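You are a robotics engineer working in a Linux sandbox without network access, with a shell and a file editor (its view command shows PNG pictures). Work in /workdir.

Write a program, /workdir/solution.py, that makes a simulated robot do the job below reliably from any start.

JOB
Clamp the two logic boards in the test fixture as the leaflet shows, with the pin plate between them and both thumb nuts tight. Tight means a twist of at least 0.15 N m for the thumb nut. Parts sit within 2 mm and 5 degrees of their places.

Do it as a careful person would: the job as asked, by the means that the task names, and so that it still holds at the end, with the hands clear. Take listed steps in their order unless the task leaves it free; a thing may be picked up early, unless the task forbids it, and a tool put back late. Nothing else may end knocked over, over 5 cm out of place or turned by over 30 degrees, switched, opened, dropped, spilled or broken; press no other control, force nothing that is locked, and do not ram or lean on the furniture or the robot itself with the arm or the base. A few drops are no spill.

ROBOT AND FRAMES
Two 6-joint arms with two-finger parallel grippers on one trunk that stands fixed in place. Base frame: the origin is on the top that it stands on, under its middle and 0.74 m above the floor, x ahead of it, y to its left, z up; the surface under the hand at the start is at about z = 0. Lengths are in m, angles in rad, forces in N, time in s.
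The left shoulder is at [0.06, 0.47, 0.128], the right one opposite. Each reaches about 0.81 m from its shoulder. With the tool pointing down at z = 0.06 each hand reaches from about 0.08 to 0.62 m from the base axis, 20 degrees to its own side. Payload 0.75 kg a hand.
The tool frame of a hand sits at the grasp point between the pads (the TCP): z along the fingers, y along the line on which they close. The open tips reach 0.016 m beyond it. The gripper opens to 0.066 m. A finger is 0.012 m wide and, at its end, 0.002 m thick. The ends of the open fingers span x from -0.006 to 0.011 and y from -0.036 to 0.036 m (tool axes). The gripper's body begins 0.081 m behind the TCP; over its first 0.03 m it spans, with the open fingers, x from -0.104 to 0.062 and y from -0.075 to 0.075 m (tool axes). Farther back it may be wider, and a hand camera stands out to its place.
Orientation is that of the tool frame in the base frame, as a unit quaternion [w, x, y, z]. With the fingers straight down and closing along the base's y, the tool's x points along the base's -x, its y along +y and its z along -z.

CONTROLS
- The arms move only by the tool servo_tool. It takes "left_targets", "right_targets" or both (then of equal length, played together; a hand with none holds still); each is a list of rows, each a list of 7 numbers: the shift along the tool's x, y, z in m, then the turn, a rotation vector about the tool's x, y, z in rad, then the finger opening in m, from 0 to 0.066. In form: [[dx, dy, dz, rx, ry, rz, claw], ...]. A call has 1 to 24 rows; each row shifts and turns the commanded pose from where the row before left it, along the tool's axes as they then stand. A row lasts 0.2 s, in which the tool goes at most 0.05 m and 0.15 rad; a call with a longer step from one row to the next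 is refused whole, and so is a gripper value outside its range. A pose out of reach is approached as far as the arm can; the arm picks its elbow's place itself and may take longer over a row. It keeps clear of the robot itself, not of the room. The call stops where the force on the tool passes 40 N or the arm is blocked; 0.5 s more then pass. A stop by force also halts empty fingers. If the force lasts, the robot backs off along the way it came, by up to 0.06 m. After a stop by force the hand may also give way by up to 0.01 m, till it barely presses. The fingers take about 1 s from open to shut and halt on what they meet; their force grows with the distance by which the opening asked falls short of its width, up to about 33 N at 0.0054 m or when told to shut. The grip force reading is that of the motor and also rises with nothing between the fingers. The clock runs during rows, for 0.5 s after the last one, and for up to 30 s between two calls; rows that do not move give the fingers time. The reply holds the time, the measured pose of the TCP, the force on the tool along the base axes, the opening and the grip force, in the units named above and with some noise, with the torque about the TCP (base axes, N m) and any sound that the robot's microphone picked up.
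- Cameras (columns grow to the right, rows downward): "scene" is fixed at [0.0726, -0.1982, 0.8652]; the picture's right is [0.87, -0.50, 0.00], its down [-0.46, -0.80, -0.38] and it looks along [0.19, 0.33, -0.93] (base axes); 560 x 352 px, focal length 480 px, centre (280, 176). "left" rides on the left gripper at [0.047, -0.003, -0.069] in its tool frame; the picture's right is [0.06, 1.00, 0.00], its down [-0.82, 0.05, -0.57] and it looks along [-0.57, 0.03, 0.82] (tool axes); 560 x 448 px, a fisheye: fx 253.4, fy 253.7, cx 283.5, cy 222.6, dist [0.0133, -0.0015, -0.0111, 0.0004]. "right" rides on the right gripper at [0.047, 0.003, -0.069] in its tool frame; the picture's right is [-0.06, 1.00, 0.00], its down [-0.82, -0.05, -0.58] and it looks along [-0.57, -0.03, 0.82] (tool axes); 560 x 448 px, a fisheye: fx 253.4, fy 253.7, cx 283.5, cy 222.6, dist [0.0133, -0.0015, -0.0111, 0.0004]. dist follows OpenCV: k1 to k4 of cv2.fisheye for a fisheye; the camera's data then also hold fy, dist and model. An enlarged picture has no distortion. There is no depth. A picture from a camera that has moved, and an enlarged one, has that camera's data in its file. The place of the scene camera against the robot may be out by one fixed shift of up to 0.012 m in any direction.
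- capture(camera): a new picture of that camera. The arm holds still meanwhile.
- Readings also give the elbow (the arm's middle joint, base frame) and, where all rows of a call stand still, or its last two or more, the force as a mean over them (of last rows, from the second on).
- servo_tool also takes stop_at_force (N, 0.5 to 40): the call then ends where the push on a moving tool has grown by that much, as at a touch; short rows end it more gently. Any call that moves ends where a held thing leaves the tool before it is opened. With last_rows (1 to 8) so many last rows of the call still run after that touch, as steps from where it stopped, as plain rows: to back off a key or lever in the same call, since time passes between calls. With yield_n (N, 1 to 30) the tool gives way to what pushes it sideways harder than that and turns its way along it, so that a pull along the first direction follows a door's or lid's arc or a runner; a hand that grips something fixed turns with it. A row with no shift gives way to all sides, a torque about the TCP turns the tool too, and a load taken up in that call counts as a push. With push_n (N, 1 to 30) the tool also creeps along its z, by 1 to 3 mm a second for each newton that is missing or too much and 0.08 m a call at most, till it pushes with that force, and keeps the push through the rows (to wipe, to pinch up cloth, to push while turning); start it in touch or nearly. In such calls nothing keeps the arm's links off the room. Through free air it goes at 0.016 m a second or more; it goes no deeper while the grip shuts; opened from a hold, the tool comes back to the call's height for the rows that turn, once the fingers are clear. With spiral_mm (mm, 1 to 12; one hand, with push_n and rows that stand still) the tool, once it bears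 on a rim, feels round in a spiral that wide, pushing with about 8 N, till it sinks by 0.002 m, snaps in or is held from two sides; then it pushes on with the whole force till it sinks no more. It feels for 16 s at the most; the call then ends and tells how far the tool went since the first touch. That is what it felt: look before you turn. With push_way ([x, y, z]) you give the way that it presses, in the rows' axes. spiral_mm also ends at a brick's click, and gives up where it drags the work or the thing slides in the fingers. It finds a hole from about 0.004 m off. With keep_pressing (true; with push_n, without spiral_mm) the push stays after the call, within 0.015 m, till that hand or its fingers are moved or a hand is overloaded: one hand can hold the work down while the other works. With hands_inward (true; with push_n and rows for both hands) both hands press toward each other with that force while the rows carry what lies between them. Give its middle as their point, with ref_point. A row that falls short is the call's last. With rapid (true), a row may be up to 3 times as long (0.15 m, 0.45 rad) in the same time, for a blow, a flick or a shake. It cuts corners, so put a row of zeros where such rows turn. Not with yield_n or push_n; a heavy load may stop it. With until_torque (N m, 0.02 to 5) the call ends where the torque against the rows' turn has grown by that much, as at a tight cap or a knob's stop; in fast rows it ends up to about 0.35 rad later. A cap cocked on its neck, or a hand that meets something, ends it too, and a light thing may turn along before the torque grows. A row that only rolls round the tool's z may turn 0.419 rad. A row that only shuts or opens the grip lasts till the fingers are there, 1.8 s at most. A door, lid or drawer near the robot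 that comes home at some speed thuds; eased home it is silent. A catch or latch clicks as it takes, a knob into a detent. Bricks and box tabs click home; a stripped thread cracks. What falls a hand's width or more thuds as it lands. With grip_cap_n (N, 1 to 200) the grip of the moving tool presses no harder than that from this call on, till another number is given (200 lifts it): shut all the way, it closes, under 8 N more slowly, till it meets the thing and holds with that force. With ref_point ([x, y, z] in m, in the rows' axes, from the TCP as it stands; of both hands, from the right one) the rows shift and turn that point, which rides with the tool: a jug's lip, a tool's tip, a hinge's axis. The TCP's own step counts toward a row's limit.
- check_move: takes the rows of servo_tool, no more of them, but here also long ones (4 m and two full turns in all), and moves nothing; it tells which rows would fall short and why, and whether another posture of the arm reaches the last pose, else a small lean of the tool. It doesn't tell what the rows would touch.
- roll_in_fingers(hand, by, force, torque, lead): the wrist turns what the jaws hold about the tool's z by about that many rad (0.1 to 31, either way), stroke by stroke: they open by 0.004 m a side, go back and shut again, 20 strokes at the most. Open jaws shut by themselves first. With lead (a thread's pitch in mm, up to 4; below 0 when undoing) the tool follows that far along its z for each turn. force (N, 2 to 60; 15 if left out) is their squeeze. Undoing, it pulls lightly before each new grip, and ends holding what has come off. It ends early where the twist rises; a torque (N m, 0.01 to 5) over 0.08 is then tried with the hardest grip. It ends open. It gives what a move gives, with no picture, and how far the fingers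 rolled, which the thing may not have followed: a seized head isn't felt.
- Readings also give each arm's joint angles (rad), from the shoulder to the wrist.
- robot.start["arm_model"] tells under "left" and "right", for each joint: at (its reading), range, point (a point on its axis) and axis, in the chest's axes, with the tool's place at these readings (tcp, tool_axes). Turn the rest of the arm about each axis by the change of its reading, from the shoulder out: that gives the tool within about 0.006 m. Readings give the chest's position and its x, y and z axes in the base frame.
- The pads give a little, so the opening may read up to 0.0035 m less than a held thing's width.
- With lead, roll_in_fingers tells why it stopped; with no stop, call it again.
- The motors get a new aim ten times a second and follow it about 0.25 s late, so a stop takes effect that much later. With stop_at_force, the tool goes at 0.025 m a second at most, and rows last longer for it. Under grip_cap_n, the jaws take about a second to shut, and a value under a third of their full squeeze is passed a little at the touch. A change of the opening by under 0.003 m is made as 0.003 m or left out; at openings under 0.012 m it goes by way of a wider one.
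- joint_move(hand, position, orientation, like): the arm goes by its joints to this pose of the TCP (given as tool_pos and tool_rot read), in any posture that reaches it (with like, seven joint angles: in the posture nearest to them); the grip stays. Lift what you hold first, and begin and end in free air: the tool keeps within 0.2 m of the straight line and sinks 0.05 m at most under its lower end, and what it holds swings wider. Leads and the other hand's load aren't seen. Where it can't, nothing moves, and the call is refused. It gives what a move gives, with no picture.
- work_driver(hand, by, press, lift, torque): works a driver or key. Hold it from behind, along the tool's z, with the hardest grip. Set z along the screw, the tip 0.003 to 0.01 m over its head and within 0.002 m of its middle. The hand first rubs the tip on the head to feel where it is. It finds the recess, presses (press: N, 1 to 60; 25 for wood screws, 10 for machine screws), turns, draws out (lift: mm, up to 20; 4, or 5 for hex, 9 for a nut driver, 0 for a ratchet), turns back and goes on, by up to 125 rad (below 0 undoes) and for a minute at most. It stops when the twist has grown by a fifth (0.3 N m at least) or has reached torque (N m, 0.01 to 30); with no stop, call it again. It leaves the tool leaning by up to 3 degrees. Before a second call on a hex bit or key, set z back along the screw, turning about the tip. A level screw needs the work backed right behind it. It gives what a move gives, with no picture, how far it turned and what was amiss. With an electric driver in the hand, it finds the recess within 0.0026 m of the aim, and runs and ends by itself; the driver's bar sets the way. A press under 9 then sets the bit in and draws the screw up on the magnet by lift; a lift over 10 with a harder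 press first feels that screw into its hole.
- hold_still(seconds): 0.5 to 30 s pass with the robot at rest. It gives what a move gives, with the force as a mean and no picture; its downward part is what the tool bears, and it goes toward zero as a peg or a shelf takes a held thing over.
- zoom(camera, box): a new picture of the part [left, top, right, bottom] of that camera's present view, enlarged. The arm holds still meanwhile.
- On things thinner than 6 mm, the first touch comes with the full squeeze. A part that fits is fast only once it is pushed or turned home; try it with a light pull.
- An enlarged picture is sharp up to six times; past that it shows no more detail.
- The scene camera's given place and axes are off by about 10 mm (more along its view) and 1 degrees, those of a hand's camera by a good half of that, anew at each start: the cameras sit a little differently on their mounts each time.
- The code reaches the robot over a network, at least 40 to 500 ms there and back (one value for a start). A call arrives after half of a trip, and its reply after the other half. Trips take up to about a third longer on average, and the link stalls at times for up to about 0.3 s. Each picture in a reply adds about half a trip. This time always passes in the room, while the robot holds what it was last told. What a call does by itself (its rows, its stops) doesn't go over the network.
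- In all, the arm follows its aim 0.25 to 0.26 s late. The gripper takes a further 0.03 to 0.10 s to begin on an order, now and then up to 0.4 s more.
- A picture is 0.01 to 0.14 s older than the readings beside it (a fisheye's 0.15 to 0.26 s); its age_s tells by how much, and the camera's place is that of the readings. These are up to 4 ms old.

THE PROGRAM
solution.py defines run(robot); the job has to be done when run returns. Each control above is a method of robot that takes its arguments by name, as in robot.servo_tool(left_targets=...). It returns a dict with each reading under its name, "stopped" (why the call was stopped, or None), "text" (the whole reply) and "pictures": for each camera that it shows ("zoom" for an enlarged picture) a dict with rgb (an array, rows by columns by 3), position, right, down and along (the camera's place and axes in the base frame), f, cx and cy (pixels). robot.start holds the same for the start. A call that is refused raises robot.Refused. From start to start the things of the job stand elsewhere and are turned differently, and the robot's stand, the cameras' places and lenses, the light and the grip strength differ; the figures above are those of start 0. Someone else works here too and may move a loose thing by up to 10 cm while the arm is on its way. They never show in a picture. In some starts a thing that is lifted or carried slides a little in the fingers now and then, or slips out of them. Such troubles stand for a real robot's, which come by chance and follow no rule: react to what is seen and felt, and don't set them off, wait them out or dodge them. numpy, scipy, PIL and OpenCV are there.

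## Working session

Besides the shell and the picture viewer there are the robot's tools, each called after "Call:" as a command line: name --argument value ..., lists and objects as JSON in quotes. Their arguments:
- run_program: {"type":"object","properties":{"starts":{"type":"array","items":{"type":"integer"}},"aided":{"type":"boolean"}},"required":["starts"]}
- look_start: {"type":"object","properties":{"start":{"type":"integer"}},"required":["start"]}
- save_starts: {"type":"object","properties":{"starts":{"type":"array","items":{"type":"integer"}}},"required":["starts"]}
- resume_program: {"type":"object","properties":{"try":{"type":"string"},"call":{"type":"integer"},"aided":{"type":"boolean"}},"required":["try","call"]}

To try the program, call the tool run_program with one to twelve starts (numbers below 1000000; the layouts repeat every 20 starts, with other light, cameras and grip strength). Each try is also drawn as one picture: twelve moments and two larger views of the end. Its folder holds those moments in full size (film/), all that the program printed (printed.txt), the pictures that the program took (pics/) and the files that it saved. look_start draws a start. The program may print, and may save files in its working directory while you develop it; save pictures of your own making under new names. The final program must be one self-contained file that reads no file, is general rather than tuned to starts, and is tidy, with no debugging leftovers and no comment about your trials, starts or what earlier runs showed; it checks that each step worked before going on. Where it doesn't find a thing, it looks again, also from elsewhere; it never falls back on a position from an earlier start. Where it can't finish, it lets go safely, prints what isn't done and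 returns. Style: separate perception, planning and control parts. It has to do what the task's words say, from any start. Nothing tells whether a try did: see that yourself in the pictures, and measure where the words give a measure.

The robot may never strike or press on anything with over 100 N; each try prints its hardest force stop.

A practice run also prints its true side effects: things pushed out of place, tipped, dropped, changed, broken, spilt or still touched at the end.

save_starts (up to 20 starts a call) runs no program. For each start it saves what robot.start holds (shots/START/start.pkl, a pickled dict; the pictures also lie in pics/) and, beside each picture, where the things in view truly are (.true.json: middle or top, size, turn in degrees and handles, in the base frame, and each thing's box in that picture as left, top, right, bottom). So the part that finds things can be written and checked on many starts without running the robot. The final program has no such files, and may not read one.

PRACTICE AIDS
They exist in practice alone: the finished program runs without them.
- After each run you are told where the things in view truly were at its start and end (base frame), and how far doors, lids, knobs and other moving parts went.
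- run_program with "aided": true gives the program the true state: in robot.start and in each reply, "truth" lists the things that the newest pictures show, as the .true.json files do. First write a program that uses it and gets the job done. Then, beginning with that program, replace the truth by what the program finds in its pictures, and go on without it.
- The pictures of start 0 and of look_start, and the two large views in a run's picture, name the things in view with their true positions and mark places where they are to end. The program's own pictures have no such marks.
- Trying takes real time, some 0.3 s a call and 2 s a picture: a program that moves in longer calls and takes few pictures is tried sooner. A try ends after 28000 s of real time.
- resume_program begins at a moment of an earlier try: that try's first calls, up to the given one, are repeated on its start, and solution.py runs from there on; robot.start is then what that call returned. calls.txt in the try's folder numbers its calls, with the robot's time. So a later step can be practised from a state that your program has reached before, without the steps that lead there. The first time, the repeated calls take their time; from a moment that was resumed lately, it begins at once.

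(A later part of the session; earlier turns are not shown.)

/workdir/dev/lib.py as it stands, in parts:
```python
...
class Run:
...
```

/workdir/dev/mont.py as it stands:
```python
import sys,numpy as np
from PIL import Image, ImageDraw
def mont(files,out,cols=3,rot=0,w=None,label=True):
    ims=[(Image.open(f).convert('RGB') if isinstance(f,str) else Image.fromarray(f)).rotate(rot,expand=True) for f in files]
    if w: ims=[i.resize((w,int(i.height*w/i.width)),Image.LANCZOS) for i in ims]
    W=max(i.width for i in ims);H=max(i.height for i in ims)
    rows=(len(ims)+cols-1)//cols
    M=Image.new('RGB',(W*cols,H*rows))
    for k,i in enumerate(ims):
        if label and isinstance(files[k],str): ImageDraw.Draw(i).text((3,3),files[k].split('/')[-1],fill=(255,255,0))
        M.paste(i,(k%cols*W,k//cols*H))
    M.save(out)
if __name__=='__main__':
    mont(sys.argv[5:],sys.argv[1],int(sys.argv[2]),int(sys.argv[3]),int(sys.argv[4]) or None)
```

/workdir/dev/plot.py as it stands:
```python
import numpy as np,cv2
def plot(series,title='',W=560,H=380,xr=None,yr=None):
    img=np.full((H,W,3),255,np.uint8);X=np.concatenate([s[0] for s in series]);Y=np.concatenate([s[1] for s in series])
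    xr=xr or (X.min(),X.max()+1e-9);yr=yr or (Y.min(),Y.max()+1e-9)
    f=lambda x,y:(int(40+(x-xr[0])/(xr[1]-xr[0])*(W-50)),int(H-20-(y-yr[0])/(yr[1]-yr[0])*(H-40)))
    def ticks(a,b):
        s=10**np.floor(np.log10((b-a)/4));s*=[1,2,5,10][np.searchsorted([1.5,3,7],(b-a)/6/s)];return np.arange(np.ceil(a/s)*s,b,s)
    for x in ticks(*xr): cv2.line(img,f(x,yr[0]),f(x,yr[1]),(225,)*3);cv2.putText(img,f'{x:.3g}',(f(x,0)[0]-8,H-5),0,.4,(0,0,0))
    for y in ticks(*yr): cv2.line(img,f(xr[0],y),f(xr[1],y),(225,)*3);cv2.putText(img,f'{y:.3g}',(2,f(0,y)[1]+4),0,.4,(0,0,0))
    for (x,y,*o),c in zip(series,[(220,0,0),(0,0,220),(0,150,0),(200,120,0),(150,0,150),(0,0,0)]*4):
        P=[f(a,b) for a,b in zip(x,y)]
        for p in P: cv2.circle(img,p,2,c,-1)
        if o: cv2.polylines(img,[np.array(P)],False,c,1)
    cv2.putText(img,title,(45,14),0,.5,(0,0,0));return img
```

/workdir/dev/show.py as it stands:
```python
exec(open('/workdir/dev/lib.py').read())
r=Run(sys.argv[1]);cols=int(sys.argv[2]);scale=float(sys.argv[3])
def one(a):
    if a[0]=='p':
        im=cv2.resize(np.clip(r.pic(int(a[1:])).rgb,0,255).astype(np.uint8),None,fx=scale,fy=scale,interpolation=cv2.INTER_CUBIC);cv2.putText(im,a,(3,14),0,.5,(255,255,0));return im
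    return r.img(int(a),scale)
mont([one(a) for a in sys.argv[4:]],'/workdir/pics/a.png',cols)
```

```bash
cd /workdir; cat > dev/tr.sh <<'EOF'
#!/bin/bash
sed -e 's/fit_part//; s/track_fixture/TF/; s/put_on/P/; s/hold\/sight/S/' /workdir/runs/$1/trace.txt
EOF
chmod +x dev/tr.sh; dev/tr.sh 013_start1 | grep -n -A200 -m1 'nuts/' | cut -d- -f2- | cut -c1-600
```

```text
0.2  0.6] F [0.6, -2.1, -1.4] w 66.0 g 0.1
[189] l nuts/pick/use/travel/move step [137.7 361.6 143.5] miss [-2.2 -0.4  6.1] F [1.4, -1.2, -0.3] w 66.0 g 0.0
[190] r nuts/pick/travel/move step [ -35.1  267.7 -155.5] miss [-0.5 -0.4 -1.5] F [-1.9, -3.3, 0.1] w 66.0 g 0.2
[191] r nuts/pick/travel/move step [  0.5   0.4 -42.6] miss [-0.   0.9 -0.1] F [0.5, -0.1, 0.7] w 66.0 g 0.0
  #90 pic71@193 nuts/pick/identify: thumb nut [-2.6  0.4  5.8 -1.4  2.2 -0. ] n=140 share=0.83
[194] r nuts/pick/settle/move step [ -0.4  -4.2 -10.2] miss [0.7 1.8 1.1] F [-1.0, -2.5, 0.2] w 39.8 g 0.1
[195] r nuts/pick/settle/move step [-0.7 -1.8 -1.1] miss [-0.1 -0.7 -3.3] F [1.5, 3.6, -1.0] w 39.8 g 0.1
[196] r nuts/pick/settle/move step [0.1 0.7 3.3] miss [0.  1.2 0.1] F [-0.5, -0.1, -1.6] w 39.8 g 0.1
  #91 pic72@197 nuts/pick/refit: thumb nut [-0.2  0.5  0.3 -0.  -0.1  0. ] n=141 share=0.84
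[198] r nuts/pick/settle/move step [ -0.2  -0.7 -23.8] miss [ 0.7 -0.2 -0.3] F [-0.3, 1.5, 2.4] w 39.8 g 0.1
[199] r nuts/pick/settle/move step [-0.7  0.2  0.3] miss [ 0.6 -0.2 -0.5] F [0.7, 1.7, 0.1] w 39.8 g 0.0
  #92 pic73@200 nuts/pick/refit: thumb nut [ 0.2 -0.   1.   0.2 -0.2 -0. ] n=153 share=0.91
[201] r opening (0,) -> 24.6 g 27.5
  #93 pic74@202 nuts/pick/refit: thumb nut [ 0.1 -0.4  0.1 -0.5 -0.2  0. ] n=110 share=0.94
[203] r nuts/pick/move step [ 0.  0. 15.] miss [-0.8 -0.7 -4.7] F [1.2, -0.2, -2.5] w 24.6 g 28.4
  #94 pic75@204 nuts/pick/refit: thumb nut [ 0.1  0.  -0.   0.1 -0.3 -0. ] n=113 share=0.97
[205] r nuts/travel/move step [ 0.   0.  68.2] miss [-1.1 -1.6 -3.2] F [0.3, -0.3, -3.0] w 24.6 g 28.4
[207] r nuts/travel/move step [-89.7 -15.    3.2] miss [-0.2 -0.5 -0.1] F [0.9, 3.8, -0.7] w 24.6 g 28.5
[208] r nuts/travel/move step [ 0.2  0.5 -4.6] miss [-0.1 -0.4 -0.5] F [-0.1, -0.8, -0.4] w 24.6 g 27.5
  #95 pic76@209 nuts/S: thumb nut [ 0.2  0.1 -0.2  0.3 -0.1 -0. ] n=92 share=0.79
  #96 pic76@209 nuts/S:TF  [ 0.3 -2.7 -1.7  1.  -0.3  0.3] n=65 share=0.84
  == thumb nut in fixture [52.6  3.4 74.3] tilt [-0.1  1.2] yaw -89.9 | fixture [206.4 -31.2   2.7] -87.0 lean [ 2.6  3.1 -0. ] | in hand [-0.1 -0.  16.9]
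[210] r nuts/settle/move step [ -3.8   0.4 -10.7] miss [1.  0.8 1. ] F [0.4, 0.3, 0.1] w 24.6 g 28.5
[211] r nuts/settle/move step [-1.  -0.8 -1. ] miss [ 0.1 -1.8  0.3] F [0.1, -0.6, -0.7] w 24.6 g 28.0
[212] r nuts/settle/move step [-0.1  1.8 -0.3] miss [-0.1 -1.1  0.4] F [-0.7, -2.0, -0.4] w 24.6 g 28.4
[213] r nuts/settle/move step [ 0.1  1.1 -0.4] miss [-0.2  0.5  0.5] F [-0.2, -0.6, -1.0] w 24.6 g 28.0
[214] r nuts/settle/move step [ 0.2 -0.5 -0.5] miss [-0.9  0.5  0.4] F [0.9, 1.7, -0.6] w 24.6 g 28.1
[215] r nuts/settle/move step [ 0.9 -0.5 -0.4] miss [ 1.5 -0.5  0.5] F [-0.8, -2.9, -0.4] w 24.6 g 28.2
[216] r nuts/settle/move step [-1.5  0.5 -0.5] miss [ 0.8 -0.2  0.3] F [1.0, 0.7, 0.1] w 24.6 g 28.0
[217] r nuts/settle/move step [-0.8  0.2 -0.3] miss [-0.2 -0.1 -0.9] F [1.3, 2.3, -0.2] w 24.6 g 27.8
  #97 pic77@218 nuts/S: thumb nut [-0.2  0.1  0.1  0.2  0.3 -0. ] n=112 share=0.96
  #98 pic77@218 nuts/S:TF  [-0.8  0.5  1.7 -0.8  0.4 -0.1] n=64 share=0.96
  == thumb nut in fixture [52.6 -1.3 61.5] tilt [-0.5 -1.2] yaw -89.8 | fixture [208.  -30.8   4. ] -87.1 lean [ 2.3  2.2 -0. ] | in hand [ 0.1  0.  16.8]
[219] r nuts/settle/move step [ 1.6  0.5 -1.4] miss [-1.   0.3  1.1] F [-1.0, -2.4, -0.7] w 24.6 g 28.5
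[220] r nuts/settle/move step [ 1.  -0.3 -1.1] miss [-1.1  0.5 -0.2] F [-1.5, -3.1, -1.2] w 24.6 g 28.0
[221] r nuts/settle/move step [ 1.1 -0.5  0.2] miss [ 1.1 -0.1 -0. ] F [2.0, 4.0, -0.1] w 24.6 g 27.7
[222] r nuts/settle/move step [-1.1  0.1  0. ] miss [-0.5  0.2 -0.8] F [1.3, 3.1, -0.1] w 24.6 g 28.0
[223] r nuts/settle/move step [ 0.5 -0.2  0.8] miss [-0.3 -0.8 -1.3] F [0.1, 1.9, -1.6] w 24.6 g 27.9
[224] r nuts/settle/move step [0.3 0.8 1.3] miss [ 0.5  0.9 -0. ] F [-0.7, -0.7, -1.7] w 24.6 g 28.1
[225] r nuts/settle/move step [-0.5 -0.9  0. ] miss [ 0.3  0.1 -0.4] F [1.2, 3.5, -1.4] w 24.6 g 27.8
  #99 pic78@226 nuts/S: thumb nut [ 0.1 -0.1 -0.1 -0.2  0.  -0. ] n=116 share=0.97
  #100 pic78@226 nuts/S:TF  [ 0.2 -0.5  0.1 -0.3  0.1  0.1] n=64 share=1.00
  == thumb nut in fixture [51.6  0.3 59.5] tilt [ 0.2 -0.3] yaw -90.0 | fixture [207.9 -31.1   4.1] -87.1 lean [ 2.2  2.  -0. ] | in hand [ 0.  -0.  16.9]
[227] r nuts/move step [-0.2 -0.4 -3.4] miss [-0.3  0.8  0.5] F [0.4, -0.2, 1.3] w 24.6 g 28.5
  #101 pic79@228 nuts/S: thumb nut [-0.1  0.   0.1 -0.   0.2 -0. ] n=114 share=0.98
  #102 pic79@228 nuts/S:TF  [-0.2 -0.   0.3 -0.3  0.1 -0. ] n=64 share=1.00
  == thumb nut in fixture [51.3 -0.4 56.6] tilt [ 0.2 -0.6] yaw -90.0 | fixture [208.3 -31.    4.3] -87.1 lean [ 2.2  1.6 -0. ] | in hand [ 0.2  0.  16.8]
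[229] r nuts/move step [ 0.6 -0.7 -2. ] miss [-0.3  0.5  0.9] F [-1.7, -4.3, 1.3] w 24.6 g 27.6
  #103 pic80@230 nuts/S: thumb nut [-0.  -0.  -0.  -0.2  0.1 -0. ] n=114 share=0.98
  #104 pic80@230 nuts/S:TF  [ 0.  -0.1 -0.1 -0.1 -0.   0. ] n=64 share=1.00
  == thumb nut in fixture [51.5 -0.2 55.5] tilt [ 0.2 -0.1] yaw -89.9 | fixture [208.3 -31.    4.2] -87.1 lean [ 2.2  1.6 -0. ] | in hand [ 0.2 -0.  16.8]
[231] r nuts/move step [ 0.3 -0.4 -2.9] miss [-0.2  0.4  2.8] F [0.2, -2.5, 6.6] w 24.6 g 28.4
  #105 pic81@232 nuts/S: thumb nut [ 0.1 -0.  -0.1  0.1 -0.1  0. ] n=116 share=1.00
  #106 pic81@232 nuts/S:TF  [-0.   0.2  0.  -0.1  0.  -0.1] n=64 share=1.00
  == thumb nut in fixture [51.5 -0.5 55.3] tilt [ 0.1 -0.1] yaw -89.9 | fixture [208.6 -30.9   4.2] -87.1 lean [ 2.2  1.5 -0. ] | in hand [ 0.1 -0.  16.9]
[233] roll_in_fingers {'hand': 'right', 'by': 6.283185307179586, 'lead': 1.0, 'torque': 0.25} -> ['fingers rolled: 6.283', 'strokes: 3'] [[0.2113, -0.0815, 0.0732], [-0.3, 1.5, 0.2], [-0.07, 0.04, 0.01], 0.0391, [1.215, 0.316, 0.0, 1.674, -0.035, 1.187, 1.173]] 279.0
  #107 pic82@234 nuts/sight: thumb nut [ 0.3 -0.2  1.5 -0.4 -0.6 -0.1] n=125 share=0.74
  #108 pic82@234 nuts/sight:TF  [ 1.  -0.8 -0.5  0.2 -0.9  0.1] n=88 share=1.00
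  == thumb nut in fixture [52.1  0.7 53.3] tilt [0.3 0.7] yaw -0.2 | fixture [207.5 -30.9   4.5] -87.0 lean [ 3.1  1.7 -0. ] | in hand [ 0.3 -1.5 15.3]
[235] roll_in_fingers {'hand': 'right', 'by': 6.283185307179586, 'lead': 1.0, 'torque': 0.25} -> ['fingers rolled: 6.283', 'strokes: 3'] [[0.2097, -0.0833, 0.0692], [-0.2, 0.5, 0.2], [0.02, -0.07, -0.01], 0.0382, [1.218, 0.316, 0.0, 1.688, -0.037, 1.176, 1.164]] 307.5
  #109 pic83@236 nuts/sight: thumb nut [ 0.3  0.7  4.5 -0.3 -0.   0.6] n=122 share=0.73
  #110 pic83@236 nuts/sight:TF  [ 0.2  0.  -0.1  0.2 -0.  -0. ] n=87 share=0.99
  == thumb nut in fixture [52.1  0.8 52.4] tilt [-0.   0.5] yaw 0.6 | fixture [207.3 -31.    4.4] -87.0 lean [ 3.1  1.9 -0. ] | in hand [-1.3  0.1 12.4]
[237] roll_in_fingers {'hand': 'right', 'by': 6.283185307179586, 'lead': 1.0, 'torque': 0.25} -> ['fingers rolled: 4.538', 'strokes: 2', 'stopped: the grip shut on nothing'] [[0.2125, -0.0847, 0.0691], [0.8, 0.3, 0.3], [-0.03, -0.08, -0.07], 0.0271, [1.213, 0.316, 0.0, 1.688, -0.044, 1.176, -0.585]] 339.2
  #111 pic84@238 nuts/sight: thumb nut [ 0.   0.3  4.  -0.3  0.2 -0. ] n=115 share=0.80
  #112 pic84@238 nuts/sight:TF  [ 0.   0.5  0.8 -0.1  0.8 -0. ] n=74 share=1.00
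  == thumb nut in fixture [51.3 -0.2 51.7] tilt [-0.6  0.2] yaw 0.0 | fixture [208.  -31.9   4.5] -87.1 lean [ 2.4  1.8 -0. ] | in hand [-2.1  1.5 12.9]
[239] roll_in_fingers {'hand': 'right', 'by': 6.283185307179586, 'lead': 1.0, 'torque': 0.25} -> ['fingers rolled: 0.0', 'strokes: 0', 'stopped: the jaws are shut, and hold nothing'] [[0.2125, -0.0848, 0.0692], [0.3, -0.6, 1.1], [0.0, -0.11, -0.06], 0.0269, [1.216, 0.316, 0.0, 1.688, -0.049, 1.176, -0.579]] 341.5
  #113 pic85@240 nuts/sight: thumb nut [-0.6 -0.2  4.1 -0.2 -0.5  0. ] n=116 share=0.81
  #114 pic85@240 nuts/sight:TF  [ 0.   0.1  0.   0.1 -0.  -0. ] n=74 share=1.00
  == thumb nut in fixture [51.4 -0.2 51.9] tilt [-0.5  0.3] yaw 0.0 | fixture [207.9 -31.9   4.5] -87.1 lean [ 2.4  1.9 -0. ] | in hand [-2.2  1.5 12.8]
```

```bash
cd /workdir; dev/tr.sh 013_start1 | grep -E 'P/S:TF|sight:TF' | awk '{print $1,$(NF-1),$NF}' | tr '\n' ' '; python3 dev/show.py 013_start1 3 1 20 41 79 81 83 90 96 100 108
```

```text
#20 n=122 share=0.87 #22 n=149 share=0.93 #24 n=124 share=0.93 #26 n=137 share=0.98 #28 n=137 share=0.98 #30 n=119 share=0.97 #32 n=203 share=0.99 #39 n=77 share=0.88 #41 n=87 share=0.91 #43 n=106 share=0.93 #45 n=116 share=0.96 #47 n=142 share=0.97 #49 n=123 share=0.97 #51 n=199 share=0.98 #58 n=126 share=0.93 #60 n=127 share=0.97 #62 n=122 share=0.97 #64 n=121 share=0.97 #66 n=119 share=0.97 #68 n=114 share=0.96 #70 n=172 share=0.98 #77 n=22 share=1.00 #79 n=37 share=0.95 #81 n=39 share=1.00 #83 n=37 share=0.97 #85 n=38 share=1.00 #87 n=65 share=1.00 #89 n=121 share=0.98 #108 n=88 share=1.00 #110 n=87 share=0.99 #112 n=74 share=1.00 #114 n=74 share=1.00 
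```

View /workdir/pics/a.png

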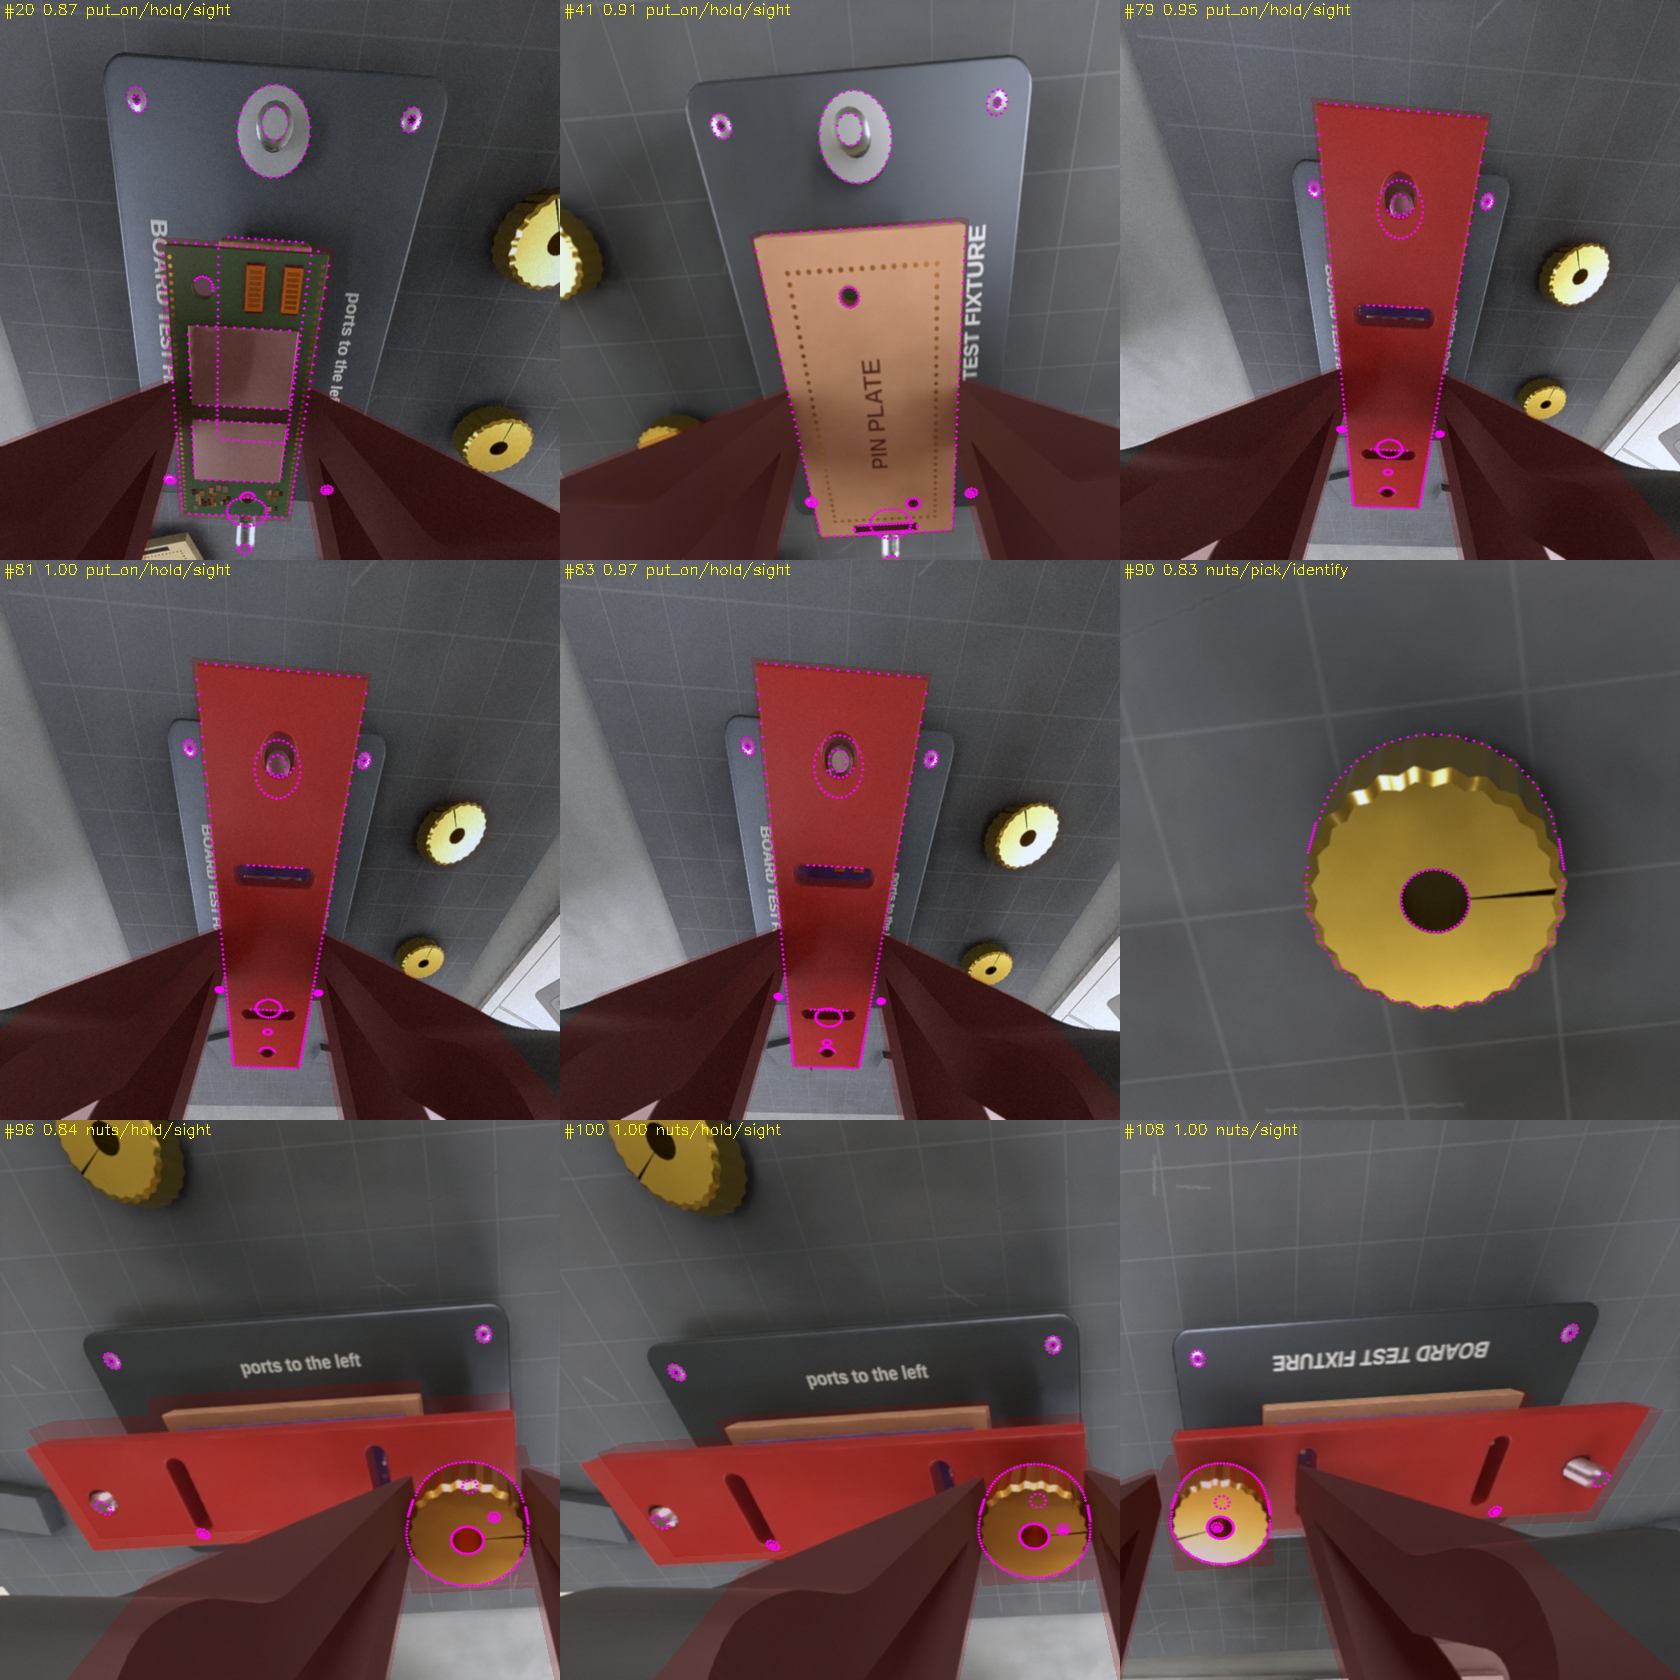

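```bash
cd /workdir; cat > dev/bands.py <<'EOF'
exec(open('/workdir/dev/lib.py').read())
from plot import plot
M=[]
for n in sys.argv[1:]: M+=Run(n).moves
ims=[]
for j in range(6):
    S=[]
    for side in ('left','right'):
        for sg in (1,-1):
            m=[x for x in M if x[0]==side and x[4] is not None and (x[5][j]-x[2][j])*sg>0.004 and (x[3][j]-x[2][j])*sg>0.003]
            if m: S.append((np.array([x[6] for x in m]),np.array([(x[4][j]-x[5][j])*1e3 for x in m])))
    ims.append(plot(S,f'J{j+1} aim-q vs r (L+ red, L- blue, R+ green, R- orange)',W=600,H=400))
mont(ims,'pics/a.png',3)
EOF
python3 dev/bands.py 013_start1
```

```text
(no output)
```

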